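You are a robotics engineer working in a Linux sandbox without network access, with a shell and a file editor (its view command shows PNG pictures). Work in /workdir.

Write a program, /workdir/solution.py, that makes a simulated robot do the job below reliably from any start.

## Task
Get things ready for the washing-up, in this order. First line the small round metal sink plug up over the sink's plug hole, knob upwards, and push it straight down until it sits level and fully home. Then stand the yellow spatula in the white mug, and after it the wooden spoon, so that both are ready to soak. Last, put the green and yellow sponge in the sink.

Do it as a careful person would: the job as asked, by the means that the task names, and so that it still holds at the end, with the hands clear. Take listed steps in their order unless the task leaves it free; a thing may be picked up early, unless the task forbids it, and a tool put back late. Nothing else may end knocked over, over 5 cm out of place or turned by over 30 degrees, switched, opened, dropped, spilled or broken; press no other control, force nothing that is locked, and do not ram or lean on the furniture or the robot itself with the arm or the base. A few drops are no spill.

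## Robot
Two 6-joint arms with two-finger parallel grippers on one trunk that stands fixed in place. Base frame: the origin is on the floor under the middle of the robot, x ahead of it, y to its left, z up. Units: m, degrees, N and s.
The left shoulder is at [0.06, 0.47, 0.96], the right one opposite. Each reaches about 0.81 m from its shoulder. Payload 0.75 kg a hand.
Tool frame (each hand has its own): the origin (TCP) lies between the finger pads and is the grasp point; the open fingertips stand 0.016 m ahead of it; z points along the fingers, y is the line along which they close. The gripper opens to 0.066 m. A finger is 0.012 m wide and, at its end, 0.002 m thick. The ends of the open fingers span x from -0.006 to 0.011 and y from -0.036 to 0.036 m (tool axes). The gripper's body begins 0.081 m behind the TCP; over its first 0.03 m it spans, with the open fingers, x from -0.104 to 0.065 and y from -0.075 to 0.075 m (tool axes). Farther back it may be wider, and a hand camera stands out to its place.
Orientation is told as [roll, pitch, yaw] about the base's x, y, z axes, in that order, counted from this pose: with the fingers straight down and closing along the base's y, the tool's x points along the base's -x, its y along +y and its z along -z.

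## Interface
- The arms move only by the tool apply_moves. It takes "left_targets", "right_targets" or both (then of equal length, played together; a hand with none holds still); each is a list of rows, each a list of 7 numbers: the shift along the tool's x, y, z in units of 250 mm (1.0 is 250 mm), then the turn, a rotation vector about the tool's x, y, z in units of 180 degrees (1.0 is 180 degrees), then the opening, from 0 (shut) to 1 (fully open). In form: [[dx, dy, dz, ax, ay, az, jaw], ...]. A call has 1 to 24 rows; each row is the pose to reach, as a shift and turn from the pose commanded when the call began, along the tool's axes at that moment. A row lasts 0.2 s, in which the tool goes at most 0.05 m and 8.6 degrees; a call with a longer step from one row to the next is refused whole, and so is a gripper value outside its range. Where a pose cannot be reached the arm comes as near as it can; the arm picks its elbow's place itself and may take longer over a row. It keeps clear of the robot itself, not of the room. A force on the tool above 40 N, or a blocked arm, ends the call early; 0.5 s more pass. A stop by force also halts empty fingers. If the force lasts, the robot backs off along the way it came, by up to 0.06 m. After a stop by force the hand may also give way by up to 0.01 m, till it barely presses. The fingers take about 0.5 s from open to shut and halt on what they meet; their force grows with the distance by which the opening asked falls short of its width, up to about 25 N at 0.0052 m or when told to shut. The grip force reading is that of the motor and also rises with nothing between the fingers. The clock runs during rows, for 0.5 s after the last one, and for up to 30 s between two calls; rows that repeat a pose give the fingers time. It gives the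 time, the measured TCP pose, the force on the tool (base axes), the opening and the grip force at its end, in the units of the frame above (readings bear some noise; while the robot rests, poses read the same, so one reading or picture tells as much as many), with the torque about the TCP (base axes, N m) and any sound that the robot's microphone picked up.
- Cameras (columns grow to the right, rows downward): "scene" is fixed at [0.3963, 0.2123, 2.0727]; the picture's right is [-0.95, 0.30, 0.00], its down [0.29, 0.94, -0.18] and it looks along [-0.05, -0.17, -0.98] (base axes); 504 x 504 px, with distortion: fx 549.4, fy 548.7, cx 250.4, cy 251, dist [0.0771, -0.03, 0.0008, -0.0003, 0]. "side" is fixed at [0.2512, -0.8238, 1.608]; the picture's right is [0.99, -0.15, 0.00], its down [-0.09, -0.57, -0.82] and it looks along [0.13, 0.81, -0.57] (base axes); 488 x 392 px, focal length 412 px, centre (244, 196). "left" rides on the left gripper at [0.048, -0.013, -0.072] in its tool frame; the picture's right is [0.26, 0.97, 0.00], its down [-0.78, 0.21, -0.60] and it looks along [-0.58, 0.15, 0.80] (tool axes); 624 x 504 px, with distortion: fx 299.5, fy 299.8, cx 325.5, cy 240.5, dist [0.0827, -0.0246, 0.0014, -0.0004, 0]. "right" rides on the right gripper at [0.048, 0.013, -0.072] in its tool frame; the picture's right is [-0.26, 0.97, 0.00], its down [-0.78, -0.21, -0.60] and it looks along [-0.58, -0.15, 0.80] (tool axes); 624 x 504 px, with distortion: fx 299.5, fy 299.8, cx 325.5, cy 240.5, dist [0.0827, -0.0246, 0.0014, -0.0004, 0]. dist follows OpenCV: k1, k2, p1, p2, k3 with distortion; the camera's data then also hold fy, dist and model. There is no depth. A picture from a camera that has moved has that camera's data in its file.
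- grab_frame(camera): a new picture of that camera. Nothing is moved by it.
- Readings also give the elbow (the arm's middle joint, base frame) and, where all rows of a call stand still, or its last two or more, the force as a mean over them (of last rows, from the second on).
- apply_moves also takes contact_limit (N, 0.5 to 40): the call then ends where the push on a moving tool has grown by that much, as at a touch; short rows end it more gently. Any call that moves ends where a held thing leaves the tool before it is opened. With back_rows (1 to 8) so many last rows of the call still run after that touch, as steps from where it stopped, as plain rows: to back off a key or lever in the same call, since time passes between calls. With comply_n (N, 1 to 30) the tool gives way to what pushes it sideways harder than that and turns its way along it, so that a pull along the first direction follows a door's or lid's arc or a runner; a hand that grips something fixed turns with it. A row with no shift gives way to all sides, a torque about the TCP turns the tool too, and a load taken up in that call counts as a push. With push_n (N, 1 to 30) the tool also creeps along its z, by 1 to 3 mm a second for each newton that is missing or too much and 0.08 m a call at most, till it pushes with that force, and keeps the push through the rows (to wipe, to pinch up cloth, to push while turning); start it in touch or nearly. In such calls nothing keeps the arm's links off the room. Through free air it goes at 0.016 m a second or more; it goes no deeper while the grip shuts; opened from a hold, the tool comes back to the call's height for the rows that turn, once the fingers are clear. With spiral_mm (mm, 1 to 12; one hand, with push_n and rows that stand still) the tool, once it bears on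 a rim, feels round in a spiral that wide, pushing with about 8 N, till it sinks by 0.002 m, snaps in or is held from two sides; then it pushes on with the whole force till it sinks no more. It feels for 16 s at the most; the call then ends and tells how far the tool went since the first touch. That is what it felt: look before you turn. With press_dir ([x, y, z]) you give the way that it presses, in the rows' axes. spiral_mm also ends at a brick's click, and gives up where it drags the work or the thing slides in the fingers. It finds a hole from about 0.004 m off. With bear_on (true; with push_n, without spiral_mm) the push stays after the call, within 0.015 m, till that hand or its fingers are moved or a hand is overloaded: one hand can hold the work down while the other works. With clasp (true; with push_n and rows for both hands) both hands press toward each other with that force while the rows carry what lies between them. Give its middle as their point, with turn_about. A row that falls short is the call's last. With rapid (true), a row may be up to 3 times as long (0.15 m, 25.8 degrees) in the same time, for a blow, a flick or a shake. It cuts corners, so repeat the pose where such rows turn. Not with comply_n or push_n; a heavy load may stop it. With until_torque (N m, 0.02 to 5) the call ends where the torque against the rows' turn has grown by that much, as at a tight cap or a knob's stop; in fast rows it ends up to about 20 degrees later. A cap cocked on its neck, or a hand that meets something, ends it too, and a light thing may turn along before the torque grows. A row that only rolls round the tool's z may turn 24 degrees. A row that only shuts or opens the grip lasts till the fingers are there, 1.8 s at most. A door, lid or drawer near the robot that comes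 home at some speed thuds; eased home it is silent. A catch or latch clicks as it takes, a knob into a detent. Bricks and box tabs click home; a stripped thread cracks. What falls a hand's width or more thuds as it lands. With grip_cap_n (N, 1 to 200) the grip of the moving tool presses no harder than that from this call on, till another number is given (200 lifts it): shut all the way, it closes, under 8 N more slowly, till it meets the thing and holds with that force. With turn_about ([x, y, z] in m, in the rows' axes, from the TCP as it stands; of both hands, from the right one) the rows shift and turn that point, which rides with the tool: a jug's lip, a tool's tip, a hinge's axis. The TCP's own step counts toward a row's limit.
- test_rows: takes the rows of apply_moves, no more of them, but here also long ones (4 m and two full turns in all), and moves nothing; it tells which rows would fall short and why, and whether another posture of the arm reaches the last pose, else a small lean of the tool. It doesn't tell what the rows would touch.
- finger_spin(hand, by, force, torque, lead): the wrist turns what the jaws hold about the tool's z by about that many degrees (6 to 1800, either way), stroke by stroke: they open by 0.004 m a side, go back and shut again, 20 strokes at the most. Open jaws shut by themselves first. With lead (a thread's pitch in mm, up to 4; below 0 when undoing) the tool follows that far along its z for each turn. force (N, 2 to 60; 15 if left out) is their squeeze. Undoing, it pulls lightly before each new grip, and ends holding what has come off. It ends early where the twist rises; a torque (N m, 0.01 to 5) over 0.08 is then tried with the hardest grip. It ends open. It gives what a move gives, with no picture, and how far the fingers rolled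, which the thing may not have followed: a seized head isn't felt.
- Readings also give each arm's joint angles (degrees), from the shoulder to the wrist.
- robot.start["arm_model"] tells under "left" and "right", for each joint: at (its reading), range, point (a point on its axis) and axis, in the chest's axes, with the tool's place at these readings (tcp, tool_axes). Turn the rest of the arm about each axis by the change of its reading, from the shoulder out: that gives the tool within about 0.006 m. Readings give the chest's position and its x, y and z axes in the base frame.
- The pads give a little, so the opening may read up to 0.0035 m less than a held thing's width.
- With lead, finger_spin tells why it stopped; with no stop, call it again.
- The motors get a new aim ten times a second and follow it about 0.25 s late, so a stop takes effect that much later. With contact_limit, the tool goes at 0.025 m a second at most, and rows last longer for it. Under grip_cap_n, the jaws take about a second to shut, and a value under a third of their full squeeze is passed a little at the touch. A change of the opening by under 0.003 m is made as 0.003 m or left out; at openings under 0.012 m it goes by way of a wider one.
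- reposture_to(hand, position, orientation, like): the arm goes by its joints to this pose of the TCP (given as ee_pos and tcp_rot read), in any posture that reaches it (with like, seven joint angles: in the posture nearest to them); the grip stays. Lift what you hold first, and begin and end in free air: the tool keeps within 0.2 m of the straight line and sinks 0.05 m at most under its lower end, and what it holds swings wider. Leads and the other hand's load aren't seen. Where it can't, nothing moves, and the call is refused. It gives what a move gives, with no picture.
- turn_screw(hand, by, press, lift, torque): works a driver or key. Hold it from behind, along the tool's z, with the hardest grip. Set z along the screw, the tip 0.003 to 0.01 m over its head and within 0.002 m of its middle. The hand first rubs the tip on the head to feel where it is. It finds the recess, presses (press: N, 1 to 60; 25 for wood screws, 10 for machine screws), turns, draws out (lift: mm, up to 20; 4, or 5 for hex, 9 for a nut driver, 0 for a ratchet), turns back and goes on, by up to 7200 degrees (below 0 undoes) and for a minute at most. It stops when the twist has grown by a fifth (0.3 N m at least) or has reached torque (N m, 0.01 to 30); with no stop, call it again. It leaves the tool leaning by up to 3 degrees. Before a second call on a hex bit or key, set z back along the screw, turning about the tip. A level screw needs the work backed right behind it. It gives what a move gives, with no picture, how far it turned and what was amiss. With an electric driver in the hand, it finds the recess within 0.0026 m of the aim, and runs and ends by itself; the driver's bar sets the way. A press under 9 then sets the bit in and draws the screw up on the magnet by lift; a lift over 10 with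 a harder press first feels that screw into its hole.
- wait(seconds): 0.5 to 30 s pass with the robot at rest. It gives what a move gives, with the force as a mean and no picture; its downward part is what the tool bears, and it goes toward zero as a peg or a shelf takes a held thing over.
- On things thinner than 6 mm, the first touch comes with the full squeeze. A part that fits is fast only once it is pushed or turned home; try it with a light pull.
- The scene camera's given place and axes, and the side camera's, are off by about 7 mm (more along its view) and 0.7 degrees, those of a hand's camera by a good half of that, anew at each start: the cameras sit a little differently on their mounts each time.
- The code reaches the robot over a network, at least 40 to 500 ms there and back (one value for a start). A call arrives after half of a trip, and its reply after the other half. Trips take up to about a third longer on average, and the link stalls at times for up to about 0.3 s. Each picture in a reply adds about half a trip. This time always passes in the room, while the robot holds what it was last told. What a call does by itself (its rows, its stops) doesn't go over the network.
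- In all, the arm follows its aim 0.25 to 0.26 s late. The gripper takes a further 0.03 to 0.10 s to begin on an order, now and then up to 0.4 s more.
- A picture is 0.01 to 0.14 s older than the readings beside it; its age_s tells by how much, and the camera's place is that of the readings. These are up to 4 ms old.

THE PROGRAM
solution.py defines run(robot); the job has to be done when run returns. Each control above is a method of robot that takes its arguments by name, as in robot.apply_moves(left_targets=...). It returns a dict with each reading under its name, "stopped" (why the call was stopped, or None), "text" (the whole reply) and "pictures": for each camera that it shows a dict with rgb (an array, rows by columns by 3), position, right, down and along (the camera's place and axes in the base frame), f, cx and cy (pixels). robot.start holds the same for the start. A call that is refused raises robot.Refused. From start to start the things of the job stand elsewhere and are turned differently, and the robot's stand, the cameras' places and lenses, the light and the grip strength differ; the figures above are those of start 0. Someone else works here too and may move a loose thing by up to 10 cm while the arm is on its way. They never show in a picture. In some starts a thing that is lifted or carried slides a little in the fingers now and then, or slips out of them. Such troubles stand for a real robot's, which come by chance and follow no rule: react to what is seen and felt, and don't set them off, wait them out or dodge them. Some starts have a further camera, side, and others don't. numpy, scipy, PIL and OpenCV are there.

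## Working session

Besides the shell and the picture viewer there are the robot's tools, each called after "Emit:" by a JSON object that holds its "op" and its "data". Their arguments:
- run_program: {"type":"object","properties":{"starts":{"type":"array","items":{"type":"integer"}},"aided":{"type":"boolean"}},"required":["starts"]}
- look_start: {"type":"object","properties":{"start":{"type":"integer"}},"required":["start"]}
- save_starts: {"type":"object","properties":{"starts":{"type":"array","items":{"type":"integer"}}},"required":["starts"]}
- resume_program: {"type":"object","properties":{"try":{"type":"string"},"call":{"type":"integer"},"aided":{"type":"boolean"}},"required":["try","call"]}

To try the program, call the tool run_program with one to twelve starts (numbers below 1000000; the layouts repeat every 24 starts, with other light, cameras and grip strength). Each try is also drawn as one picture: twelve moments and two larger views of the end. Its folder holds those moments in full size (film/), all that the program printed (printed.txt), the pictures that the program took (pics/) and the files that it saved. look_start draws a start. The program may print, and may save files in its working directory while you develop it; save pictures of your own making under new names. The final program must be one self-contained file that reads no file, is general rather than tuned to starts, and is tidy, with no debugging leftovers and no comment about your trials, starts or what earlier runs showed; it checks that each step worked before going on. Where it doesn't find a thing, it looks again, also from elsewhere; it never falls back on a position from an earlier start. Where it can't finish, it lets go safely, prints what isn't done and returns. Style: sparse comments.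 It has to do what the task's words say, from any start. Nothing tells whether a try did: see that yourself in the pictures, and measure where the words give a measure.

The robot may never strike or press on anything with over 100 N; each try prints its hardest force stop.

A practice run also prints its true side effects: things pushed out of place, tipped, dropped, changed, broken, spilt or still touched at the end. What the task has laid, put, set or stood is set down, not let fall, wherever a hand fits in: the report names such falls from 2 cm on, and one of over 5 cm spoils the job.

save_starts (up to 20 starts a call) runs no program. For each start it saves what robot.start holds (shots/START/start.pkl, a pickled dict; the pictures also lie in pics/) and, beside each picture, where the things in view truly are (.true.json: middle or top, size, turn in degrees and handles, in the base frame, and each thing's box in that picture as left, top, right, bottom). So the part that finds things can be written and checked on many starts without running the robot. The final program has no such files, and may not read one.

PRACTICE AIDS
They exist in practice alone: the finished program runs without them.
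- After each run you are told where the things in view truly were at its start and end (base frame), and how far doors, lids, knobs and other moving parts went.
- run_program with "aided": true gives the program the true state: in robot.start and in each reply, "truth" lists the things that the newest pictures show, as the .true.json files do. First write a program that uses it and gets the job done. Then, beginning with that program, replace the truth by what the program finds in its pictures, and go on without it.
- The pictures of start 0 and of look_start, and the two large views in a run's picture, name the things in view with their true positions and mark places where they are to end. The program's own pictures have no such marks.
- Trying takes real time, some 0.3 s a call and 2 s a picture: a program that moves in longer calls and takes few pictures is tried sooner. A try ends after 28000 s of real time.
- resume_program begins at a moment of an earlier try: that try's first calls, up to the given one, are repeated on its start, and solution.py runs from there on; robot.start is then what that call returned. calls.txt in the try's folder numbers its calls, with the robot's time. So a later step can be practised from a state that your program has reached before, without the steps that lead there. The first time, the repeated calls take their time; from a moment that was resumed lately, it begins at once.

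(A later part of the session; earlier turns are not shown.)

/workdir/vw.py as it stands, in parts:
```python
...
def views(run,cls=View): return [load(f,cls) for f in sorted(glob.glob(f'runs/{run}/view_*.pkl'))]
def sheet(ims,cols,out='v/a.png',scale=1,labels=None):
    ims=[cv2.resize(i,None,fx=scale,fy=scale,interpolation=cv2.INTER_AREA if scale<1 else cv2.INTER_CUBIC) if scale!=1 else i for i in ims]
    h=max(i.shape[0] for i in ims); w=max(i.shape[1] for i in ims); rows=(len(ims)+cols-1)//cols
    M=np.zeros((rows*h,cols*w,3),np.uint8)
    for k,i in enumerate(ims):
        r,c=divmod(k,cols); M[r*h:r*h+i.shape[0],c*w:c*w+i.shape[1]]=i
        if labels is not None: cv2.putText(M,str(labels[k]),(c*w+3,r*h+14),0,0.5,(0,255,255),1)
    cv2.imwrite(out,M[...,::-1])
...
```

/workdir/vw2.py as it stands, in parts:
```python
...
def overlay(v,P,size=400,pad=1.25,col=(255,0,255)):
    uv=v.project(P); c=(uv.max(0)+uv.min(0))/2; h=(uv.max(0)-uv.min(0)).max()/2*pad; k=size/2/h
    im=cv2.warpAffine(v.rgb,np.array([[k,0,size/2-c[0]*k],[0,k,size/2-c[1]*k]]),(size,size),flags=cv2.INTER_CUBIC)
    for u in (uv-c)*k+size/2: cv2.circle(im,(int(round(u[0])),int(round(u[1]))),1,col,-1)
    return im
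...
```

```bash
cd /workdir; cat src/e_steps.py
```

```text
# ---------------------------------------------------------------- the job

TIP = np.array([0.0034, 0, 0.016])
PAD = np.array([0.0027, 0, 0.009])
TRIES = 7
# Where along it a utensil is best held, and its tip's offset and its lean in the mug, away from the hand.
STANCE = {SPATULA: (0.14, 0.011, rad(9)), SPOON: (0.17, -0.008, rad(-10))}
# The squeeze for each thing, and the least and the greatest opening with it between the fingers.
GRIPS = {PLUG: (200, 0.014, 0.024), SPATULA: (200, 0.006, 0.019), SPOON: (200, 0.006, 0.016), SPONGE: (12, 0.008, 0.055)}


class Grasp:
    """The tool's pose in the axes of a lying thing, and the thing's pose in the tool's once it is held."""

    def __init__(self, cost, p, R, opening, way, middle, axes):
        self.cost, self.p, self.R, self.opening, self.way = cost, p, R, opening, way
        self.held = R.T @ (middle - p), R.T @ axes

    def pose(self, foot, angle, back=0.0):
        return foot + rz(angle) @ (self.p + back * self.way), rz(angle) @ self.R


def handle_grasps(thing):
    best = STANCE[thing][0]
    for step, tilt, skew, opening in product(range(-3, 3), (24, 16, 8, 0), (0, 7, -7, 14, -14), (0.036, 0.027)):
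        spot = (thing.length / 2 - best - 0.012 * step) * heading(0)
        R, axes = aim(rad(skew), rad(tilt)), rz(rad(skew))
        cost = 0.6 * abs(step) + abs(tilt - 22) / 10 + abs(skew) / 5 + (opening < 0.03)
        yield Grasp(cost, spot + 0.005 * np.sin(rad(tilt)) * UP - R @ TIP, R, opening, UP,
                    spot - axes @ spot + thing.height * UP, axes)


def sponge_grasps(angle):
    """The sponge is as wide as the open hand: one finger comes down on its edge and tips it onto its side."""
    inward = heading(np.pi / 2) * np.sign(np.cos(angle + np.pi / 2) + 1e-9)
    for flip, tilt, along in product((0, np.pi), (12, 4, 22), (0, 0.012, -0.012)):
        R, spot = aim(flip, rad(tilt)), 0.002 * inward
        yield Grasp(abs(tilt - 12) / 8 + abs(along) / 0.008, spot + along * heading(0) + 0.005 * UP - R @ TIP, R, OPEN,
                    UP - 0.25 * inward, spot + 0.033 * UP, rz(flip))


def upright(thing, held, tip, side, lean):
    """The tool's pose that has a utensil head down, leaning toward the heading side."""
    x = -np.cos(lean) * UP - np.sin(lean) * heading(side)
    z = np.sin(lean) * UP - np.cos(lean) * heading(side)
    R = np.c_[x, cross(z, x), z] @ held[1].T
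    return tip - x * thing.length / 2 - R @ held[0], R


class Job(Work):
    def __init__(self, robot):
        super().__init__(robot)
        self.leaning = None

    # ---- picking up

    def choose(self, arm, thing, grasps, usable):
        """The cheapest usable grasp, where a lack of room costs too."""
        rated = []
        for grasp in grasps:
            p, R = grasp.pose(*self.places[thing])
            q = arm.solve(p, R)
            spare = min(arm.spare(q), arm.spare(arm.solve(*grasp.pose(*self.places[thing], 0.065))))
            if spare < 0.01:
                continue
            fingers, rest = body(arm, q, grasp.opening)
            room = min(self.room.beside(fingers, (thing,)) + 0.012, self.room.beside(rest, (thing,)),
                       self.room.above(rest))
            if thing in STANCE:
                swung = thing.balls(p + R @ grasp.held[0], R @ grasp.held[1])
                room = min(room, self.room.beside(swung, (thing,)) + 0.018)
            rated.append((grasp.cost + max(0, 0.02 - room) / 0.003 + max(0, 0.3 - spare) / 0.3, room, grasp))
        for _, room, grasp in sorted(rated, key=lambda r: r[0]):
            if room > -0.004 and usable(grasp):
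                return grasp
        raise Trouble("there is no room to take hold of the " + thing.name)

    def pick(self, arm, thing, grasps, usable, heights):
        """Closes in on a thing, looking anew at each height, takes it and lifts it."""
        grasp = self.choose(arm, thing, grasps, usable)
        arm.grip(grasp.opening)
        for height in heights:
            far, old = height == heights[0], self.places[thing]
            if far:
                while height > 0.065 and arm.spare(arm.solve(*grasp.pose(*old, height))) < 0.01:
                    height -= 0.005
                self.travel(arm, *grasp.pose(*old, height))
            elif arm.go(*grasp.pose(*old, height), 0.7, 0.003):
                return False
            view = self.look(arm, far and old[0][2] > TOP - 0.05)
            if not self.confirm(thing, view, 0.003 if thing is PLUG else 0.001):
                self.spot(thing, view, old[0])
                return False
        p, R = grasp.pose(*self.places[thing])
        stop = arm.go(*grasp.pose(*self.places[thing], heights[-1] / 3), 0.6, 0.002) or arm.lower(p, R, 0.001)
        force, least, most = GRIPS[thing]
        if stop or not least < arm.grip(0, force) < most:
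            arm.grip(grasp.opening)
            arm.shift(0.08 * UP, 0.6)
            return False
        arm.thing, arm.held, arm.taken = thing, grasp.held, (p, R)
        self.room.loose.pop(thing)
        arm.shift(0.045 * UP, 0.5)
        return arm.holds()

    # ---- the plug

    def seat_pose(self, arm, hole):
        """The tool's axes over the hole: as upright as the arm's reach allows."""
        for tilt in range(12, 52, 2):
            R = aim(bearing(hole - arm.shoulder), rad(tilt))
            if arm.solve(hole + 0.022 * UP - R @ PAD, R)[2] > rad(52):
                break
        return R, rad(tilt)

    def knob_grasps(self, arm, tilt):
        for yaw in (0, 20, -20, 45, -45):
            R = aim(bearing(self.places[PLUG][0] - arm.shoulder) + rad(yaw), tilt)
            yield Grasp(abs(yaw) / 20, 0.022 * UP - R @ PAD, R, 0.056, -R[:, 2], np.zeros(3), np.eye(3))

    def plug_offset(self, view, hole, near, span):
        """The hole's place by its flange, and the plug's offset from it if the plug is seen."""
        fine, _, fits, _ = HOLE.refine(view, hole, 0, 0.002)
        if fits > 0.4:
            hole = fine
        score, p = PLUG.match(view, at(near, hole[2]), span)
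        return hole, p - hole if score > 0.2 else None

    def seat(self, arm, R):
        hole, level = self.room.hole, R @ arm.held[1]
        back = -heading(bearing(hole - arm.shoulder))
        aside = 0.05 * UP + 0.085 * R[:, 1] + 0.03 * back
        self.travel(arm, hole - R @ arm.held[0] + aside, R, 0.005)
        if not arm.holds():
            return False
        view = self.look(arm, False)
        score, p, _ = HOLE.search(view, Grid(hole - 0.08, hole + 0.08, 0.0015), FLOOR)
        if score > HOLE.least and norm(p - hole) < 0.02:
            hole = HOLE.refine(view, p, 0, 0.004)[0]
        p = PLUG.match(view, view.tool_p + view.tool_R @ arm.held[0], 0.008)[1]
        arm.held = view.tool_R.T @ (PLUG.refine(view, p, 0, 0.003)[0] - view.tool_p), R.T @ level
        goal = hole - R @ arm.held[0]
        arm.go(goal + 0.035 * UP, R, 0.7)
        for count in range(5):
            if count:
                arm.go(goal + 0.009 * UP, R, 0.4, 0.005)
            arm.lower(goal, R, 0.002)
            if not arm.holds():
                return False
            view = self.look(arm, False)
            hole, off = self.plug_offset(view, hole, view.tool_p + view.tool_R @ arm.held[0], 0.007)
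            if off is None or norm(off) < 0.002:
                break
            goal = at(view.tool_p - off, goal[2])
        reach = norm((hole - arm.shoulder)[:2])
        push = 0.08 * reach ** 2 * unit(0.25 * back - UP)
        if not arm.nudge(push, (0.1, 0.25, 0.4, 0.55, 0.7, 0.85, 1, 1, 1, 1, 1)):
            arm.nudge(-push - 0.015 * reach * unit(push), (0.15, 0.4, 0.65, 0.85, 1))
        arm.lead = np.zeros(6)
        arm.grip(0.056)
        self.note(PLUG, hole, 0.0)
        arm.shift(-0.07 * R[:, 2], 0.6)
        return True

    def plug(self):
        arm = self.right
        self.calibrate(arm, 4)
        R, tilt = self.seat_pose(arm, self.room.hole)
        near = False
        for _ in range(TRIES):
            if not near:
                self.find(PLUG, arm)
            heights = (0.06,) if near else (0.14, 0.06)
            near = False
            if self.pick(arm, PLUG, self.knob_grasps(arm, tilt), bool, heights) and self.seat(arm, R):
                hole = self.places[PLUG][0]
                hole, off = self.plug_offset(self.look(arm, False), hole, hole, 0.05)
                if off is not None:
                    self.note(PLUG, hole + off, 0.0)
                    if norm(off) < 0.004:
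                        return
                    near = True
        raise Trouble("the plug is not home")

    # ---- the utensils

    def stages(self, thing, held, side):
        """The tool's poses over the mug, inside its rim and on its bottom."""
        _, off, lean = STANCE[thing]
        tip = self.places[MUG][0] + off * heading(side)
        return [upright(thing, held, tip + (z - TOP) * UP, side, a)
                for z, a in ((RIM + 0.03, 0), (RIM - 0.035, 0), (BOTTOM - 0.002, lean))]

    def postures(self, thing, held, side):
        poses = self.stages(thing, held, side)
        p, R = poses[-1]
        return [self.left.solve(*pose) for pose in poses + [(p - 0.07 * R[:, 2], R)]]

    def side_for(self, thing, held):
        """The heading along which the hand has most room to come to the mug, or None."""
        arm, rated = self.left, []
        ahead = bearing(self.places[MUG][0] - arm.shoulder)
        for yaw in (25, 35, 45, 60, 75, -25, -35, -50):
            side = ahead + rad(yaw)
            postures = self.postures(thing, held, side)
            balls = np.vstack([np.vstack(body(arm, q, 0.04)) for q in postures])
            room = min(self.room.above(balls), self.room.beside(balls, (thing,)))
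            if room > 0.006 and min(map(arm.spare, postures)) > 0.03:
                askew = abs(wrap(side - self.leaning)) if thing is SPOON and self.leaning is not None else 0
                rated.append((abs(yaw - 30) / 40 + max(0, 0.025 - room) / 0.008 + askew, side))
        return min(rated)[1] if rated else None

    def watch(self, coming):
        """Brings the right camera to where it has the mug and what is above it in view."""
        pose = next(self.vantages(self.right, at(self.places[MUG][0], 1.07), (10, 25, -10, 40), (45, 52, 38),
                                  (0.33, 0.38, 0.44), 12, coming), None)
        if pose is None:
            raise Trouble("there is no place from which to watch the mug")
        self.right.grip(OPEN)
        self.travel(self.right, *pose[:2])

    def mask_mug(self, view):
        view.hide(circles(self.places[MUG][0], [(0.042, 0, 0), (0.042, 0.095, 0)])[0])
        return view

    def insert(self, thing):
        arm = self.left
        self.spot(MUG, self.overview(), self.places[MUG][0])
        side = self.side_for(thing, arm.held)
        if side is None:
            return False
        self.travel(arm, *self.stages(thing, arm.held, side)[0])
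        if not arm.holds():
            return False
        self.look(arm)
        self.watch(self.postures(thing, arm.held, side))
        for stage, tries in enumerate((5, 3, 3)):
            for count in range(tries):
                if stage or count:
                    arm.go(*self.stages(thing, arm.held, side)[stage], 0.4, 0.002 if stage < 2 else None)
                view = self.look(self.right)
                if not arm.holds():
                    return False
                if stage == 0 and not self.confirm(MUG, view, 0.004) and not self.spot(MUG, view, self.places[MUG][0]):
                    return False
                p, R = arm.pose()
                middle, axes, score = thing.in_air(self.mask_mug(view), p + R @ arm.held[0], R @ arm.held[1], p + R @ TIP)
                if score < 0.25:
                    if stage == 0:
                        return False
                    break
                arm.held = R.T @ (middle - p), R.T @ axes
                goal, E = self.stages(thing, arm.held, side)[stage]
                off = thing.axis(middle, axes, 0.0) - thing.axis(goal + E @ arm.held[0], E @ arm.held[1], 0.0)
                near = off[2] < 0.005 if stage == 2 else norm(off[:2]) < 0.004
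                if near and norm(turn_of(E @ R.T)) < rad(6):
                    break
        arm.grip(0.045)
        self.forget(thing)
        arm.shift(-0.07 * arm.pose()[1][:, 2], 0.5)
        return True

    def stands(self, thing, views):
        mug = self.places[MUG][0]
        middle, axes, score = thing.in_mug([self.mask_mug(view) for view in views], mug)
        if score < 0.55:
            return False
        self.room.loose[thing] = np.array([[x, y, r + 0.008, z - 0.015, z + 0.015]
                                           for x, y, z, r in thing.balls(middle, axes) if z > RIM])
        if thing is SPATULA:
            self.leaning = bearing(thing.axis(middle, axes, 0.12) - mug)
        return True

    def stand(self, thing):
        arm = self.left
        self.park(self.right)
        self.calibrate(arm, 3)
        for _ in range(TRIES):
            self.park(self.right)
            self.find(thing, arm)
            self.find(MUG, arm)
            if self.pick(arm, thing, handle_grasps(thing), lambda g: self.side_for(thing, g.held) is not None,
                         (0.12, 0.036)) and self.insert(thing):
                arm.grip(OPEN)
                if self.stands(thing, [self.look(self.right), self.look(arm), self.overview()]):
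                    return
            self.put_back(arm)
        raise Trouble("the " + thing.name + " does not stand in the mug")

    # ---- the sponge

    def spot_in_sink(self, arm, held):
        """The tool's pose that sets the sponge on the sink's floor, clear of the plug and the walls."""
        rated = []
        for x, y, yaw in product((-0.115, -0.1, -0.085, -0.07), (-0.08, -0.055, -0.03, 0.03, 0.055, 0.08), (0, 25, -25)):
            foot = at(self.room.hole + [x, y, 0], FLOOR)
            R = rz(bearing(foot - arm.shoulder) + rad(yaw)) @ held[1].T
            p = foot + 0.034 * UP - R @ held[0]
            q = arm.solve(p, R)
            if np.hypot(x, y) > 0.108 and arm.spare(q) > 0.1:
                rest = body(arm, q, OPEN)[1]
                rated.append((min(self.room.above(rest), self.room.beside(rest)) - abs(yaw) / 5000, p, R))
        room, p, R = max(rated, key=lambda r: r[0], default=(0, None, None))
        return (p, R) if room > 0.01 else None

    def sponge(self):
        arm = self.right
        self.park(self.left)
        for _ in range(TRIES):
            self.find(SPONGE, arm)
            if self.pick(arm, SPONGE, sponge_grasps(self.places[SPONGE][1]), lambda g: self.spot_in_sink(arm, g.held),
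                         (0.13, 0.07, 0.036)):
                p, R = self.spot_in_sink(arm, arm.held)
                self.travel(arm, p + 0.04 * UP, R)
                if arm.holds():
                    arm.lower(p, R, 0)
                if arm.holds():
                    arm.grip(OPEN)
                    self.note(SPONGE, at(p + R @ arm.held[0], FLOOR), bearing(R @ arm.held[1][:, 0]))
                    arm.go(p + 0.1 * UP, R, 0.6)
                    self.park(arm)
                    self.find(SPONGE, arm)
                    if self.places[SPONGE][0][2] < TOP - 0.05:
                        return
        raise Trouble("the sponge is not in the sink")

    # ---- giving up

    def put_back(self, arm):
        if arm.holds():
            p, R = arm.taken
            self.travel(arm, p + 0.04 * UP, R)
            arm.go(p, R, 0.4)
            arm.grip(min(OPEN, arm.read("width") + 0.025))
            arm.shift(0.08 * UP, 0.6)

    def leave(self):
        for arm in (self.right, self.left):
            try:
                self.put_back(arm)
                self.park(arm)
            except (Trouble, self.robot.Refused) as trouble:
                print("The", arm.hand, "arm stays where it is:", trouble)


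def run(robot):
    job = Job(robot)
    steps = [("plug in the plug hole", job.plug), ("spatula in the mug", lambda: job.stand(SPATULA)),
             ("wooden spoon in the mug", lambda: job.stand(SPOON)), ("sponge in the sink", job.sponge)]
    try:
        job.begin()
        while steps:
            steps[0][1]()
            steps.pop(0)
    except (Trouble, robot.Refused) as trouble:
        print("Stopped:", trouble)
    job.leave()
    print("Not done: " + ", ".join(name for name, _ in steps) if steps else "All done.")
```

```bash
cd /workdir; cat src/b_see.py src/c_room.py
```

```text
# ---------------------------------------------------------------- finding things

def ramp(x, low, high):
    return np.clip((x - low) / (high - low), 0, 1)


def stone_tone(view, grid):
    """The usual log colour of the worktop, against which other colours are judged."""
    plan, ok = view.plan(grid, TOP)
    ok &= cv2.erode((speckle(plan) > 0.06).astype(np.uint8), np.ones((7, 7), np.uint8)) > 0
    return np.median(np.log(blur(plan, 1.5) + 8)[ok], axis=0) if ok.sum() > 200 else None


def hues(view):
    g = np.log(blur(view.rgb, 0.6) + 8) - view.tone.astype(np.float32)
    return g[..., 0] - g[..., 1], g[..., 2] - g[..., 1], g[..., 1]


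def yellow(view, shade=0.0):
    red, blue, light = hues(view)
    return ramp(-blue, 0.2, 0.6) * ramp(-red, -0.25, -0.08) * ramp(red, -0.55, -0.35) * ramp(light + shade, -0.3, 0.1)


def wooden(view, shade=0.0):
    red, blue, light = hues(view)
    return (ramp(red, 0.0, 0.09) * ramp(red - blue, 0.12, 0.32) * ramp(blue, -0.9, -0.65)
            * ramp(light + shade, -0.4, 0.1))


def green(view):
    red, blue, light = hues(view)
    return ramp(-red, 0.25, 0.5) * ramp(-blue, -0.35, -0.15) * ramp(blue, -1.0, -0.7) * ramp(light, -1.2, -0.8)


def fit_outline(shots, outline, x0, sigma, reaches, least):
    """Moves a model until its outline lies on the edges of the shots, pairs of a view and an image.

    outline(x, view) gives points, tangents and the sense of the step. Also gives the share of the
    visible outline that fits, and the share of the outline that is visible.
    """
    x0, sigma = np.array(x0, float), np.array(sigma, float)
    x, fits, seen = x0, 0.0, 0.0
    for reach in reaches:
        edges, visible = [], []
        for view, img in shots:
            P, T, sense = outline(x, view)
            uv, n = normals(view, P, T)
            pixels = max(2.0, reach * view.K[0, 0] / norm(P.mean(0) - view.p))
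            e, ok = edge_points(img, uv, n, pixels, least, sense)
            visible.append(view.sees(uv, 3) & view.sees(e, 3))
            edges.append((view, e, n, ok & visible[-1]))

        def misfit(x):
            off = [((e - view.project(outline(x, view)[0])) * n).sum(1)[ok] for view, e, n, ok in edges]
            return np.concatenate(off)

        def weighted(x):
            off, soft = misfit(x), max(0.7, pixels / 4)
            return np.r_[np.sign(off) * soft * np.sqrt(np.log1p((off / soft) ** 2)), (x - x0) / sigma]

        visible = np.concatenate(visible)
        if sum(edge[3].sum() for edge in edges) < 8:
            return x0, 0.0, visible.mean()
        x = least_squares(weighted, x, x_scale=sigma, max_nfev=20).x
        fits, seen = (np.abs(misfit(x)) < max(1.0, pixels / 2.5)).sum() / visible.sum(), visible.mean()
    return x, fits, seen


def circles(middle, rings, R=np.eye(3), count=72):
    """The outline of rings, each a radius, a height and the sense of its step."""
    a = np.linspace(0, 2 * np.pi, count, endpoint=False)
    out, along = np.c_[np.cos(a), np.sin(a), 0 * a] @ R.T, np.c_[-np.sin(a), np.cos(a), 0 * a] @ R.T
    return (np.vstack([middle + r * out + z * R[:, 2] for r, z, _ in rings]), np.tile(along, (len(rings), 1)),
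            np.repeat([ring[2] for ring in rings], count))


class Round:
    """A round thing, known by the bands in which the brightness rises (1), falls (-1) or just steps (0)."""

    step, length = 0.002, 0.1

    def __init__(self, name, height, bands, rings, least):
        self.name, self.height, self.bands, self.rings, self.least = name, height, bands, rings, least

    def scores(self, view, grid, z):
        plan, ok = view.plan(grid, z + self.height)
        a, b = np.gradient(blur(np.log(plan.astype(np.float32).mean(2) + 12), 0.0012 / grid.step))
        size = np.hypot(a, b) + 13 * grid.step
        a, b = a / size * ok, b / size * ok
        h = int(0.05 / grid.step)
        i, j = np.mgrid[-h:h + 1, -h:h + 1]
        r, t = np.hypot(i, j) * grid.step, np.arctan2(j, i)
        signed, plain = np.zeros(r.shape), np.zeros(r.shape)
        for inner, outer, sense, weight in self.bands:
            w = ramp(r, inner - grid.step, inner) * ramp(-r, -outer - grid.step, -outer)
            signed += w / w.sum() * weight * sense
            plain += w / w.sum() * weight * (sense == 0)
        parts = ((a, signed * np.cos(t)), (b, signed * np.sin(t)),
                 (a * a - b * b, plain * np.cos(2 * t)), (2 * a * b, plain * np.sin(2 * t)))
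        return sum(cv2.filter2D(f, -1, k.astype(np.float32), borderType=cv2.BORDER_CONSTANT) for f, k in parts)

    def search(self, view, grid, z, allowed=True, angle=0.0):
        """Score and foot of the best match; the heading is only passed on."""
        score = np.where(allowed, self.scores(view, grid, z), -1)
        ij = np.unravel_index(score.argmax(), score.shape)
        return float(score[ij]), at(grid.place(ij), z), angle

    def refine(self, view, p, angle, slack):
        p, fits, seen = fit_outline([(view, np.log(view.grey + 12))], lambda x, _: circles(x, self.rings), p,
                                    [0.01, 0.01, slack], (0.004, 0.002, 0.001), 0.025)
        return p, angle, fits, seen


class Plug(Round):
    # Rings: radius, height, and the weights of an edge along the ring and of roughness on it.
    PROFILE = [(0.0334, 0.0047, 0.43, 0), (0.0268, 0.008, 0.23, 0), (0.022, 0.009, 0, -0.17),
               (0.018, 0.0098, 0, -0.17), (0.014, 0.0105, 0, -0.17), (0.0098, 0.021, 0.33, 0), (0.005, 0.026, 0, 0.15)]

    def balls(self, foot, R):
        return np.array([[*(foot + R @ (0.026 * heading(a) + 0.008 * UP)), 0.008] for a in rad(np.arange(0, 360, 45))])

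    def match(self, view, p, span):
        """Score and foot of the best place near p: edges on rim, crease and knob, and a smooth dome."""
        down, right = np.gradient(np.log(view.grey + 12))
        step = 0.0007 if span < 0.02 else 0.0012
        shifts = Grid((-span, -span), (span, span), step).points(0).reshape(-1, 3)
        knob, score = p + 0.021 * UP, 0
        for radius, z, edge, rough in self.PROFILE:
            P, T, _ = circles(p, [(radius, z, 0)], count=48)
            clear = (z > 0.02) | (norm(cross(P - knob, unit(knob - view.p)), axis=1) > 0.0125)
            n = normals(view, P[clear], T[clear])[1]
            uv = view.project(P[clear] + shifts[:, None])
            a, b, seen = sample(right, uv), sample(down, uv), view.sees(uv)
            across, along, power = a * n[:, 0] + b * n[:, 1], a * n[:, 1] - b * n[:, 0], a * a + b * b
            value = edge * (across ** 2 - along ** 2) / (power + 0.02 ** 2) + rough * power / (power + 0.04 ** 2)
            score += (value * seen).sum(1) / np.maximum(seen.sum(1), 24 if edge else 12)
        return float(score.max()), p + shifts[score.argmax()]

    def search(self, view, grid, z, allowed=True, angle=0.0):
        score, found = np.where(allowed, self.scores(view, grid, z), -1).astype(np.float32), []
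        for _ in range(4):
            i, j = np.unravel_index(score.argmax(), score.shape)
            fine, p = self.match(view, at(grid.place((i, j)), z), 0.008)
            found.append(((float(score[i, j]) + fine) / 2, p, angle))
            cv2.circle(score, (int(j), int(i)), int(0.015 / grid.step), -1, -1)
        return max(found, key=lambda f: f[0])


class Long:
    """A flat lying thing, known by its colour and by its half width along its length, head first."""

    step = 0.003

    def __init__(self, name, height, thick, colour, table, least):
        self.name, self.height, self.thick, self.colour, self.least = name, height, thick, colour, least
        self.s, self.half = np.array(table, float).T / 1000
        self.length = self.s[-1]

    def width(self, s):
        return np.interp(s, self.s, self.half)

    def template(self, angle, step):
        h = int((self.length / 2 + 0.025) / step)
        i, j = np.mgrid[-h:h + 1, -h:h + 1] * step
        s = self.length / 2 - (i * np.cos(angle) + j * np.sin(angle))
        out = np.maximum(np.abs(j * np.cos(angle) - i * np.sin(angle)) - self.width(s),
                         np.maximum(-s, s - self.length))
        weight = np.minimum(1, 0.012 / self.width(s))
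        inside, around = ramp(-out, 0, step) * weight, ramp(out, step, 2 * step) * ramp(-out, -0.014, -0.011)
        return (inside / inside.sum()).astype(np.float32), (around / around.sum()).astype(np.float32)

    def search(self, view, grid, z, allowed=True, angle=None):
        """Score, middle of the foot and heading of the head of the best match, near the angle if given."""
        plan, ok = view.plan(grid, z + self.height, self.colour(view))
        within, without = (plan - 0.4) * ok, (plan - 0.6) * ok

        def best(angles):
            found = []
            for a in angles:
                inside, around = self.template(a, grid.step)
                score = np.where(allowed, cv2.filter2D(within, -1, inside, borderType=cv2.BORDER_CONSTANT)
                                 - 0.67 * cv2.filter2D(without, -1, around, borderType=cv2.BORDER_CONSTANT), -1)
                ij = np.unravel_index(score.argmax(), score.shape)
                found.append((float(score[ij]), at(grid.place(ij), z), float(wrap(a))))
            return max(found, key=lambda f: f[0])

        if angle is not None:
            return best(angle + rad(np.arange(-6, 6.1, 1)))
        angle = best(rad(np.arange(0, 360, 5)))[2]
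        return best([angle + rad(a + b) for a in (0, 180) for b in np.arange(-3, 3.1, 1)])

    def axis(self, middle, R, s):
        return middle + np.multiply.outer(self.length / 2 - s, R[:, 0])

    def side(self, middle, R, view, s):
        """From the axis to the edge as the view sees it; R's x points to the head, its z is across the flat."""
        _, y, z = unit(cross(view.p - middle, R[:, 0])) @ R
        a, b = self.width(s), np.full(len(s), self.thick)
        return np.c_[0 * a, a * a * y, b * b * z] @ R.T / np.hypot(a * y, b * z)[:, None]

    def outline(self, middle, R, view):
        s, ends = np.linspace(0.003, self.length - 0.003, int(self.length / 0.004)), np.array([0, self.length])
        axis = self.axis(middle, R, s)
        side, ahead, behind, cap = (self.side(middle, R, view, t) for t in (s, s + 0.001, s - 0.001, ends))
        slope = (ahead - behind) / 0.002
        caps = self.axis(middle, R, ends)[:, None] + cap[:, None] * np.linspace(-0.8, 0.8, 11)[:, None]
        T = np.r_[slope - R[:, 0], slope + R[:, 0], np.repeat(cap * [[1], [-1]], 11, 0)]
        return np.r_[axis + side, axis - side, caps[0], caps[1]], unit(T), -1

    def refine(self, view, p, angle, slack):
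        x, fits, seen = fit_outline([(view, self.colour(view))],
                                    lambda x, v: self.outline(x[:3] + self.height * UP, rz(x[3]), v),
                                    np.r_[p, angle], [0.01, 0.01, slack, 0.1], (0.005, 0.003, 0.002), 0.08)
        return x[:3], x[3], fits, seen

    def balls(self, middle, R):
        s = np.linspace(0.6 * self.half.max(), self.length - max(0.008, 0.6 * self.half[-1]), int(self.length / 0.02))
        return np.c_[self.axis(middle, R, s), self.width(s)]

    def in_air(self, view, middle, R, pivot):
        """Middle, axes and score of the thing where it may have slid and swung about the pivot."""
        img = self.colour(view, 0.8)

        def moved(x):
            E = turn(R @ x[3:])
            return pivot + E @ (middle + R @ x[:3] - pivot), E @ R

        soft, s = blur(img, 1.0), np.arange(0.002, self.length, 0.004)
        beyond = np.r_[-np.arange(0.004, 0.03, 0.002), self.length + np.arange(0.004, 0.03, 0.002)]
        weight = np.r_[np.ones(2 * len(s)), -np.ones(2 * len(s) + len(beyond))] / (2 * len(s))
        slides, depths = np.meshgrid(np.arange(-0.044, 0.045, 0.004), np.arange(-0.006, 0.007, 0.002))
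        shifts = np.c_[slides.ravel(), 0 * slides.ravel(), depths.ravel()]
        found = []
        for swing in rad(np.arange(-45, 45.1, 1.0)):
            p, E = moved(np.r_[0, 0, 0, 0, swing, 0])
            axis, side = self.axis(p, E, s), self.side(p, E, view, s)
            out = side + 0.005 * unit(side)
            P = np.r_[axis + 0.6 * side, axis - 0.6 * side, axis + out, axis - out, self.axis(p, E, beyond)]
            uv = view.project(P + (shifts @ E.T)[:, None])
            score = (sample(soft, uv) * view.sees(uv)) @ weight - 0.6 * norm(shifts, axis=1)
            found.append((float(score.max()), np.r_[shifts[score.argmax()], 0, swing, 0]))
        score, x = max(found, key=lambda f: f[0])
        x = fit_outline([(view, img)], lambda x, v: self.outline(*moved(x), v), x,
                        [0.005, 0.0002, 0.001, 0.03, 0.05, 0.002], (0.004, 0.002), 0.08)[0]
        return (*moved(x * [1, 0, 1, 0, 1, 0]), score)

    def in_mug(self, views, mug):
        """Middle, axes and score of the best match among the ways it can stand in the mug."""
        disc = Grid((-0.032, -0.032), (0.033, 0.033), 0.004).points(0).reshape(-1, 3)
        disc = disc[norm(disc, axis=1) < 0.033]
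        tips = np.repeat(at(mug, BOTTOM) + disc, len(disc), 0)
        ups = unit(np.tile(at(mug, RIM) + disc, (len(disc), 1)) - tips)
        P = tips[:, None] + ups[:, None] * np.linspace(0.11, self.length - 0.03, 10)[:, None]
        total, count = 0, 0
        for view in views:
            uv = view.project(P)
            seen, img = view.sees(uv), self.colour(view, 0.8)
            total += (sample(np.minimum(1, 1.3 * blur(img, 1.0)), uv) * seen).sum(1)
            count += seen.sum(1)
        score = total / np.maximum(count, 8 * len(views))
        k = score.argmax()
        z = unit(cross(cross(UP, ups[k] + [1e-6, 0, 0]), ups[k]))
        return tips[k] + ups[k] * self.length / 2, np.c_[-ups[k], cross(ups[k], z), z], float(score[k])


class Sponge(Long):
    """Lies with its green or its yellow face up, or stands on its side."""

    def __init__(self):
        flat, on_side = [(0, 30.5), (91, 30.5)], [(0, 16.5), (91, 16.5)]
        super().__init__("sponge", 0.032, 0.0005, green, flat, 0.6)
        self.looks = [Long(self.name, height, self.thick, colour, table, self.least) for height, colour, table in (
            (0.032, green, flat), (0.032, lambda view: yellow(view, 0.8), flat),
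            (0.058, lambda view: np.minimum(1, green(view) + yellow(view, 0.8)), on_side))]

    def search(self, *args):
        return max((look.search(*args) for look in self.looks), key=lambda found: found[0])

    def refine(self, *args):
        return max((look.refine(*args) for look in self.looks), key=lambda found: found[2])


def handle_side(view, p):
    """The heading of the handle of the mug that stands at p."""
    angles = rad(np.arange(0, 360, 6))
    along = np.array([heading(a) for a in angles])[:, None]
    line = p + 0.075 * UP + along * np.linspace(0.052, 0.07, 6)[:, None]
    middle, a, b = (np.log(sample(view.grey, view.project(line + t * cross(UP, along))) + 12)
                    for t in (0, 0.015, -0.015))
    return angles[(middle.min(1) - (a + b).mean(1) / 2 + 0.5 * middle.mean(1)).argmax()]


HOLE = Round("plug hole", 0.0, [(0.019, 0.021, -1, 0.33), (0.028, 0.030, 1, 0.33), (0.044, 0.047, 1, 0.33)],
             [(0.0449, 0.0, 1)], 0.35)
PLUG = Plug("plug", 0.005, [(0.008, 0.013, 1, 0.25), (0.026, 0.034, -1, 0.45), (0.026, 0.035, 0, 0.6)],
            [(0.0334, 0.0047, 0)], 0.35)
MUG = Round("mug", 0.095, [(0.033, 0.035, 1, 0.4), (0.040, 0.042, -1, 0.4), (0.033, 0.042, 0, 0.3)],
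            [(0.0353, 0.095, 1), (0.040, 0.095, -1)], 0.38)
SPATULA = Long("spatula", 0.0035, 0.0025, yellow, [(0, 16), (6, 22), (63, 22), (68, 16), (69, 8), (174, 6),
                                                   (179, 11), (189, 15), (199, 11), (204, 3)], 0.5)
SPOON = Long("spoon", 0.007, 0.0055, wooden, [(0, 3), (4, 10), (12, 17), (26, 22.5), (43, 24.5), (60, 22.5),
                                              (74, 17), (82, 10), (88, 6), (299, 6)], 0.55)
SPONGE = Sponge()


# ---------------------------------------------------------------- keeping clear of the room

# Balls (x, y, z, radius) that cover the shut finger on the tool's +y side, and the rest of the hand.
FINGER_BALLS = np.array([[3, 1, 9, 6], [2, 6, -4, 11], [0, 9, -20, 14], [10, 15, -42, 13], [-14, 15, -42, 13],
                         [10, 20, -62, 14], [-18, 20, -62, 14]]) / 1000
HAND_BALLS = np.array([[x, y, -88, 20] for x in (-17, 6) for y in (-58, -30, 0, 30, 58)]
                      + [[52, -11, -86, 20], [52, 11, -86, 20], [35, 0, -115, 22], [-55, 0, -125, 25],
                         [-95, -12, -118, 36], [-95, 12, -118, 36], [-8, 0, -135, 40], [-8, 0, -190, 46]]) / 1000
# The tap and the kettle as upright posts (x, y from the plug hole, radius, foot, top).
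FITTINGS = np.array([[0.02, 0, 0.02, 1.11, 1.22], [0.06, 0, 0.03, 1.19, 1.28], [0.13, 0, 0.05, 1.19, 1.28],
                     [0.2, 0, 0.06, 0.9, 1.24], [0.047, 0.476, 0.092, 0.9, 0.96], [0.047, 0.476, 0.078, 0.9, 1.16],
                     [0.047, 0.375, 0.032, 0.9, 1.15], [-0.05, 0.423, 0.02, 0.9, 0.96]])


class Room:
    def __init__(self, hole):
        self.hole = hole
        self.loose = {}

    def inset(self, P):
        """How far points lie inside the sink's walls, seen from above."""
        x, y = P[..., 0] - self.hole[0], P[..., 1] - self.hole[1]
        return np.minimum(np.minimum(x + 0.205, 0.135 - x), 0.168 - np.abs(y))

    def on_top(self, P):
        d = P - self.hole
        return (d[..., 0] > -0.35) & (d[..., 1] < 0.62) & (self.inset(P) < 0)

    def above(self, balls):
        """Clearance from the worktop, the sink and the wall cupboards."""
        P, r = balls[:, :3], balls[:, 3]
        inset, z = self.inset(P), P[:, 2]
        d = np.where(inset > 0, np.minimum(np.hypot(inset, np.maximum(z - TOP, 0)), z - FLOOR), z - TOP)
        cupboard = np.maximum(self.hole[0] - 0.1 - P[:, 0], 1.38 - z)
        return (np.minimum(d, cupboard) - r).min()

    def beside(self, balls, but=()):
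        """Clearance from what stands on the worktop."""
        posts = np.vstack([FITTINGS + np.r_[self.hole[:2], 0, 0, 0]]
                          + [posts for thing, posts in self.loose.items() if thing not in but])
        out = norm(balls[:, None, :2] - posts[:, :2], axis=-1) - posts[:, 2]
        over = np.maximum(balls[:, None, 2] - posts[:, 4], posts[:, 3] - balls[:, None, 2])
        d = np.hypot(np.maximum(out, 0), np.maximum(over, 0)) + np.minimum(np.maximum(out, over), 0)
        return (d - balls[:, None, 3]).min()


def placed(balls, p, R):
    return np.c_[p + balls[:, :3] @ R.T, balls[:, 3]]


def body(arm, q, width):
    """The balls of the fingers, and those of the hand and the forearm."""
    p, R = arm.pose(q)
    elbow, wrist = arm.chain(q)[3][2:4]
    finger = FINGER_BALLS + [0, width / 2, 0, 0]
    forearm = np.c_[elbow + (wrist - elbow) * np.linspace(0, 1, 8)[:, None], np.full(8, 0.035)]
    return placed(np.vstack([finger, finger * [1, -1, 1, 1]]), p, R), np.vstack([placed(HAND_BALLS, p, R), forearm])
```

```bash
cd /workdir; cat off.py u4.py vw.py vw2.py; ls runs | tail -8; ls runs/024_start8 | head -20; tail -75 runs/024_start8/log.txt | cut -c1-190
```

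```text
import sys,pickle,json,types,os
import numpy as np
np.set_printoptions(precision=4,suppress=True,linewidth=220)
exec(''.join(open(f'src/{f}.py').read() for f in ('a_core','b_see','c_room','d_job','e_steps') if os.path.exists(f'src/{f}.py')))
L=pickle.load(open('lay.pkl','rb'))
class Fake:
    def __init__(s,st): s.start=st
def setq(W,arm,q):
    r=W.shared['reading']; r[arm.hand+'_joint angles']=list(np.insert(np.degrees(q*arm.sign),2,0)); r[arm.hand+'_ee_pos']=arm.chain(q)[0]
def world(s,cls=None):
    st=dict(pickle.load(open(f'shots/{s}/start.pkl','rb'))); W=(cls or Work)(Fake(st)); W.room=Room(L[s]['hole'])
    for th in (MUG,SPONGE,SPATULA,SPOON,PLUG): W.note(th,*L[s][th.name])
    for a in (W.left,W.right): setq(W,a,a.solve(np.array([0.24,0.52*a.side,1.12]),aim(0)))
    return W
from off import *
import time
for s in range(24):
    W=world(s,Job); out=f'{s:2d} '
    R,tilt=W.seat_pose(W.right,W.room.hole); q=W.right.solve(W.room.hole+0.022*UP-R@PAD,R); out+='tilt %.0f cl %.0f '%(np.degrees(tilt),1000*W.room.above(body(W.right,q,0.02)[1]))
    for th,A in ((PLUG,W.right),(SPATULA,W.left),(SPOON,W.left),(SPONGE,W.right)):
        t=time.time()
        try:
            g=W.choose(A,th,W.knob_grasps(A,tilt) if th is PLUG else sponge_grasps() if th is SPONGE else handle_grasps(th),bool if th is PLUG else (lambda g:W.spot_in_sink(A,g.held)) if th is SPONGE else lambda g:W.side_for(th,g.held) is not None)
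            q=A.solve(*g.pose(*W.places[th])); f,b=body(A,q,g.opening)
            out+='| %s c%.1f x%.0f t%.0f y%.0f o%.0f f%.0f b%.0f '%(th.name[:3],g.cost,1000*(th.length/2-(g.p+g.R@TIP)[0]),np.degrees(np.arccos(-g.R[2,2])),np.degrees(wrap(bearing(g.R[:,1])-np.pi/2)),g.opening*1000,1000*W.room.beside(f,(th,)),1000*W.room.beside(b,(th,)))
            if th in STANCE: out+='d%.0f '%np.degrees(W.side_for(th,g.held)-bearing(W.places[MUG][0]-A.shoulder))
        except Trouble as e: out+='| '+str(e)
        W.forget(th)
    print(out)
import sys,pickle,glob; sys.path.insert(0,'src')
from a_core import *
np.set_printoptions(precision=4,suppress=True,linewidth=200)
def load(f,cls=View):
    d=pickle.load(open(f,'rb')); v=cls.__new__(cls); v.__dict__.update(d)
    if v.rgb.ndim<3: v.rgb=cv2.imdecode(v.rgb,1); v.free=np.unpackbits(v.free)[:v.h*v.w].reshape(v.h,v.w)
    v.free=v.free.astype(np.float32); v.grey=blur(v.rgb.mean(2),0.7); return v
def views(run,cls=View): return [load(f,cls) for f in sorted(glob.glob(f'runs/{run}/view_*.pkl'))]
def sheet(ims,cols,out='v/a.png',scale=1,labels=None):
    ims=[cv2.resize(i,None,fx=scale,fy=scale,interpolation=cv2.INTER_AREA if scale<1 else cv2.INTER_CUBIC) if scale!=1 else i for i in ims]
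    h=max(i.shape[0] for i in ims); w=max(i.shape[1] for i in ims); rows=(len(ims)+cols-1)//cols
    M=np.zeros((rows*h,cols*w,3),np.uint8)
    for k,i in enumerate(ims):
        r,c=divmod(k,cols); M[r*h:r*h+i.shape[0],c*w:c*w+i.shape[1]]=i
        if labels is not None: cv2.putText(M,str(labels[k]),(c*w+3,r*h+14),0,0.5,(0,255,255),1)
    cv2.imwrite(out,M[...,::-1])
def ortho(v,o,ex,ey,xr,yr,res,g=0.01,gam=1.0):
    xs=np.arange(xr[0],xr[1],res); ys=np.arange(yr[0],yr[1],res); X,Y=np.meshgrid(xs,ys)
    P=np.array(o)+X[...,None]*np.array(ex)+Y[...,None]*np.array(ey)
    im=cv2.remap(v.rgb,v.project(P).astype(np.float32),None,cv2.INTER_CUBIC); im=((im/255)**gam*255).astype(np.uint8); o2=im.copy()
    for k in range(int(np.ceil(xr[0]/g)),int(xr[1]/g)+1):
        c=int(round((k*g-xr[0])/res)); cv2.line(o2,(c,0),(c,len(ys)),(0,0,255) if k else (255,0,0)); 
        if k%2==0: cv2.putText(im,str(round(k*g*1000)),(c+1,10),0,0.35,(255,0,255))
    for k in range(int(np.ceil(yr[0]/g)),int(yr[1]/g)+1):
        c=int(round((k*g-yr[0])/res)); cv2.line(o2,(0,c),(len(xs),c),(0,0,255) if k else (255,0,0))
        if k%2==0: cv2.putText(im,str(round(k*g*1000)),(0,c-1),0,0.35,(255,0,255))
    return cv2.addWeighted(im,0.75,o2,0.25,0)
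import json
def shot(s,cam='scene',cls=View):
    st=pickle.load(open(f'shots/{s}/start.pkl','rb')); v=cls(st['pictures'][cam]); T={}
    for c in ('side','left','right','scene'):
        try: T.update({t['name']:t for t in json.load(open(f'shots/{s}/pics/000_{c}.true.json'))['things']})
        except FileNotFoundError: pass
    return v,T
def pos(t): return np.array(t.get('centre',t.get('top')))
from vw import *
import vw
exec(open('src/b_see.py').read())
def overlay(v,P,size=400,pad=1.25,col=(255,0,255)):
    uv=v.project(P); c=(uv.max(0)+uv.min(0))/2; h=(uv.max(0)-uv.min(0)).max()/2*pad; k=size/2/h
    im=cv2.warpAffine(v.rgb,np.array([[k,0,size/2-c[0]*k],[0,k,size/2-c[1]*k]]),(size,size),flags=cv2.INTER_CUBIC)
    for u in (uv-c)*k+size/2: cv2.circle(im,(int(round(u[0])),int(round(u[1]))),1,col,-1)
    return im
def pts(K,p,a,v): return circles(p,K.rings)[0] if isinstance(K,Round) else K.outline(p+K.height*UP,rz(a),v)[0]
020_start2
021_start2
022_start2
023_start2
024_start1
024_start19
024_start23
024_start8
calls.txt
film
film.png
log.txt
mv.pkl
pics
printed.txt
solution.py
view_000.pkl
view_001.pkl
view_002.pkl
view_003.pkl
view_004.pkl
view_005.pkl
view_006.pkl
view_007.pkl
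view_008.pkl
view_009.pkl
view_010.pkl
view_011.pkl
   refine sponge [ 0.3075 -0.351   0.91  ] 121 fits 0.95 seen 1.00
   refine sponge [ 0.306  -0.3523  0.91  ] 121 fits 0.00 seen 1.00
   refine sponge [ 0.3058 -0.3525  0.91  ] 121 fits 0.30 seen 1.00
   spot => True
   choose sponge cost 0.0 p [-0.     -0.002   0.0214] tilt 12 yaw 0 open 0.066
   route right margin 0.000
    mv r 291.4 n 23 to [ 0.2822 -0.3668  1.0616] err [ 0.8 -0.   0.3] 0.5 q [  14  -17  108   16   95 -107] F [ 3 -1  6] w 0.066 
  view 51 right t 292.5  fixed True tcp [ 0.2808 -0.3684  1.062 ] innov [-1.3 -1.6  0.4] [ 0.1  0.1 -0.1]
   search sponge 0.83 [ 0.305  -0.3515  0.91  ] 123
   search sponge -0.02 [ 0.295  -0.3355  0.91  ] 115
   search sponge 0.61 [ 0.315  -0.3635  0.91  ] 123
   refine sponge [ 0.3066 -0.3559  0.9134] 122 fits 0.98 seen 0.74
   refine sponge [ 0.3021 -0.3533  0.91  ] 122 fits 0.29 seen 0.77
   refine sponge [ 0.3081 -0.3496  0.91  ] 122 fits 0.30 seen 0.86
   confirm => True
    mv r 294.8 n 4 to [ 0.2942 -0.3641  1.0008] err [ 0.7 -0.  -0.6] 0.2 q [  15  -13  116   15   83 -109] F [ 2 -1  6] w 0.066 
  view 52 right t 295.9  fixed False tcp [ 0.294  -0.3641  1.0005] innov [-0.2  0.  -0.3] [-0.  0.  0.]
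   search sponge 0.91 [ 0.3061 -0.3544  0.91  ] 123
   search sponge 0.00 [ 0.2941 -0.3404  0.91  ] 116
   search sponge 0.61 [ 0.3141 -0.3744  0.91  ] 128
   refine sponge [ 0.3068 -0.3559  0.9117] 122 fits 0.98 seen 0.89
   refine sponge [ 0.3061 -0.3544  0.91  ] 123 fits 0.00 seen 0.89
   refine sponge [ 0.307  -0.3539  0.91  ] 122 fits 0.24 seen 1.00
   confirm => True
    mv r 297.7 n 2 to [ 0.3004 -0.3589  0.9687] err [-0.5  0.7  1.4] 0.5 q [  15  -10  119   16   76 -110] F [1 0 7] w 0.066 
  view 53 right t 298.8  fixed False tcp [ 0.3003 -0.3589  0.9684] innov [-0.1 -0.  -0.3] [-0.  0.  0.]
   search sponge 0.85 [ 0.3063 -0.3544  0.91  ] 123
   search sponge -0.02 [ 0.3043 -0.3364  0.91  ] 128
   search sponge 0.56 [ 0.3103 -0.3744  0.91  ] 125
   refine sponge [ 0.3073 -0.3555  0.9107] 121 fits 0.97 seen 0.88
   refine sponge [ 0.3063 -0.3544  0.91  ] 123 fits 0.00 seen 0.89
   refine sponge [ 0.3047 -0.3555  0.91  ] 122 fits 0.17 seen 0.95
   confirm => True
    mv r 300.5 n 1 to [ 0.3064 -0.3554  0.9455] err [-0.1  0.6  2.1] 0.4 q [  15   -7  121   16   71 -111] F [ 3 -1  9] w 0.066 
    mv r 301.7 n 1 to [ 0.3074 -0.3558  0.9427] err [ 1.   0.2 -0.6] 0.4 q [  15   -7  121   17   71 -111] F [1 2 9] w 0.066 
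    mv r 302.9 n 1 to [ 0.3075 -0.3556  0.9289] err [-1.4 -1.2 -1.5] 0.3 q [  15   -5  122   16   69 -111] F [ 2 -1  7] w 0.066 
   grip right (0, 12) -> 0.02 force 10.4
    mv r 308.5 n 3 to [ 0.309  -0.3545  0.9731] err [2.1 0.4 1.3] 0.4 q [  16   -8  117   15   77 -109] F [ 0  0 -9] w 0.02 
   pick => True
   route right margin -0.003
    mv r 313.5 n 29 to [ 0.5086 -0.3261  0.802 ] err [-1.7 -1.1 -0.2] 0.6 q [ 14  33  94  12  45 -34] F [2 2 6] w 0.02 
    mv r 315.1 n 2 to [ 0.5091 -0.3245  0.7605] err [-1.2  0.4 -1.7] 0.4 q [ 14  38  95  14  39 -35] F [5 0 4] w 0.02 
    mv r 318.7 n 6 to [ 0.5117 -0.3251  0.8632] err [ 1.4 -0.4  0.9] 0.1 q [ 14  27  91  11  54 -32] F [-2  1 -8] w 0.066 
   route right margin 0.000
    mv r 322.5 n 19 to [ 0.238  -0.5197  1.1213] err [-2.   0.4  1.3] 0.4 q [-14 -29 105   4 106 -14] F [ 9 -2  9] w 0.066 
      TRUE sponge (0.52, -0.316, 0.773) None None
  view 54 scene
   search sponge 0.03 [ 0.5119 -0.3532  0.74  ] 52
   search sponge 0.37 [ 0.5089 -0.3382  0.74  ] 16
   search sponge 0.57 [ 0.5089 -0.3232  0.74  ] 34
   spot => FAILED
  view 55 scene
   search sponge 0.03 [ 0.5119 -0.3532  0.74  ] 52
   search sponge 0.37 [ 0.5089 -0.3382  0.74  ] 16
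   search sponge 0.57 [ 0.5089 -0.3232  0.74  ] 35
   spot => FAILED
   search sponge 0.14 [ 0.7909 -0.4207  0.91  ] 84
   search sponge 0.41 [0.5239 0.1193 0.91  ] 166
   search sponge 0.65 [0.5269 0.1223 0.91  ] 147
   search sponge 0.03 [ 0.5179 -0.3577  0.74  ] 55
   search sponge 0.37 [ 0.5089 -0.3397  0.74  ] 16
   search sponge 0.57 [ 0.5089 -0.3247  0.74  ] 35
   refine sponge [0.5269 0.1223 0.91  ] 147 fits 0.00 seen 1.00
   refine sponge [0.5308 0.1281 0.91  ] 148 fits 0.20 seen 1.00
   refine sponge [0.5236 0.1224 0.91  ] 145 fits 0.33 seen 1.00
   spot => True
  view 56 scene
   search sponge 0.00 [0.3841 0.1119 0.91  ] -3
   search sponge 0.40 [0.5251 0.1209 0.91  ] 166
   search sponge 0.65 [0.5101 0.1329 0.91  ] 141
   refine sponge [0.5101 0.1329 0.91  ] 141 fits 0.00 seen 1.00
   refine sponge [0.5198 0.1325 0.91  ] 138 fits 0.24 seen 1.00
   refine sponge [0.5074 0.1311 0.91  ] 135 fits 0.44 seen 1.00
   spot => True
cpu 47.176454307
```

```bash
cd /workdir; cat > x1.py <<'E'
from vw2 import *
V=views('024_start8')
v=V[54]
a=overlay(v,np.array([[0.42,-0.45,0.76],[0.66,-0.2,0.76]]),600,1.0)
b=overlay(v,np.array([[0.42,0.0,0.91],[0.66,0.25,0.91]]),600,1.0)
sheet([a,b],2)
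E
python3 x1.py; grep -n -E "FAILED|STOP|pick|seat|insert|stands" runs/024_start1/log.txt | cut -c1-150; grep -E "FAILED|STOP|=> " runs/024_start8/log.txt | grep -v -E "(spot|confirm) => True"| cut -c1-150
```

```text
71:   pick => True
90:   seat => True
132:   pick => True
170:   insert => True
176:   stands => True
181:   spot => FAILED
209:   pick => True
246:   insert => True
253:   stands => True
260:   spot => FAILED
305:   pick => True
   pick => True
   seat => True
   pick => True
   seat => True
   pick => True
   insert => True
   stands => True
   spot => FAILED
   pick => True
   insert => True
   stands => True
   spot => FAILED
   pick => True
   spot => FAILED
   spot => FAILED
```

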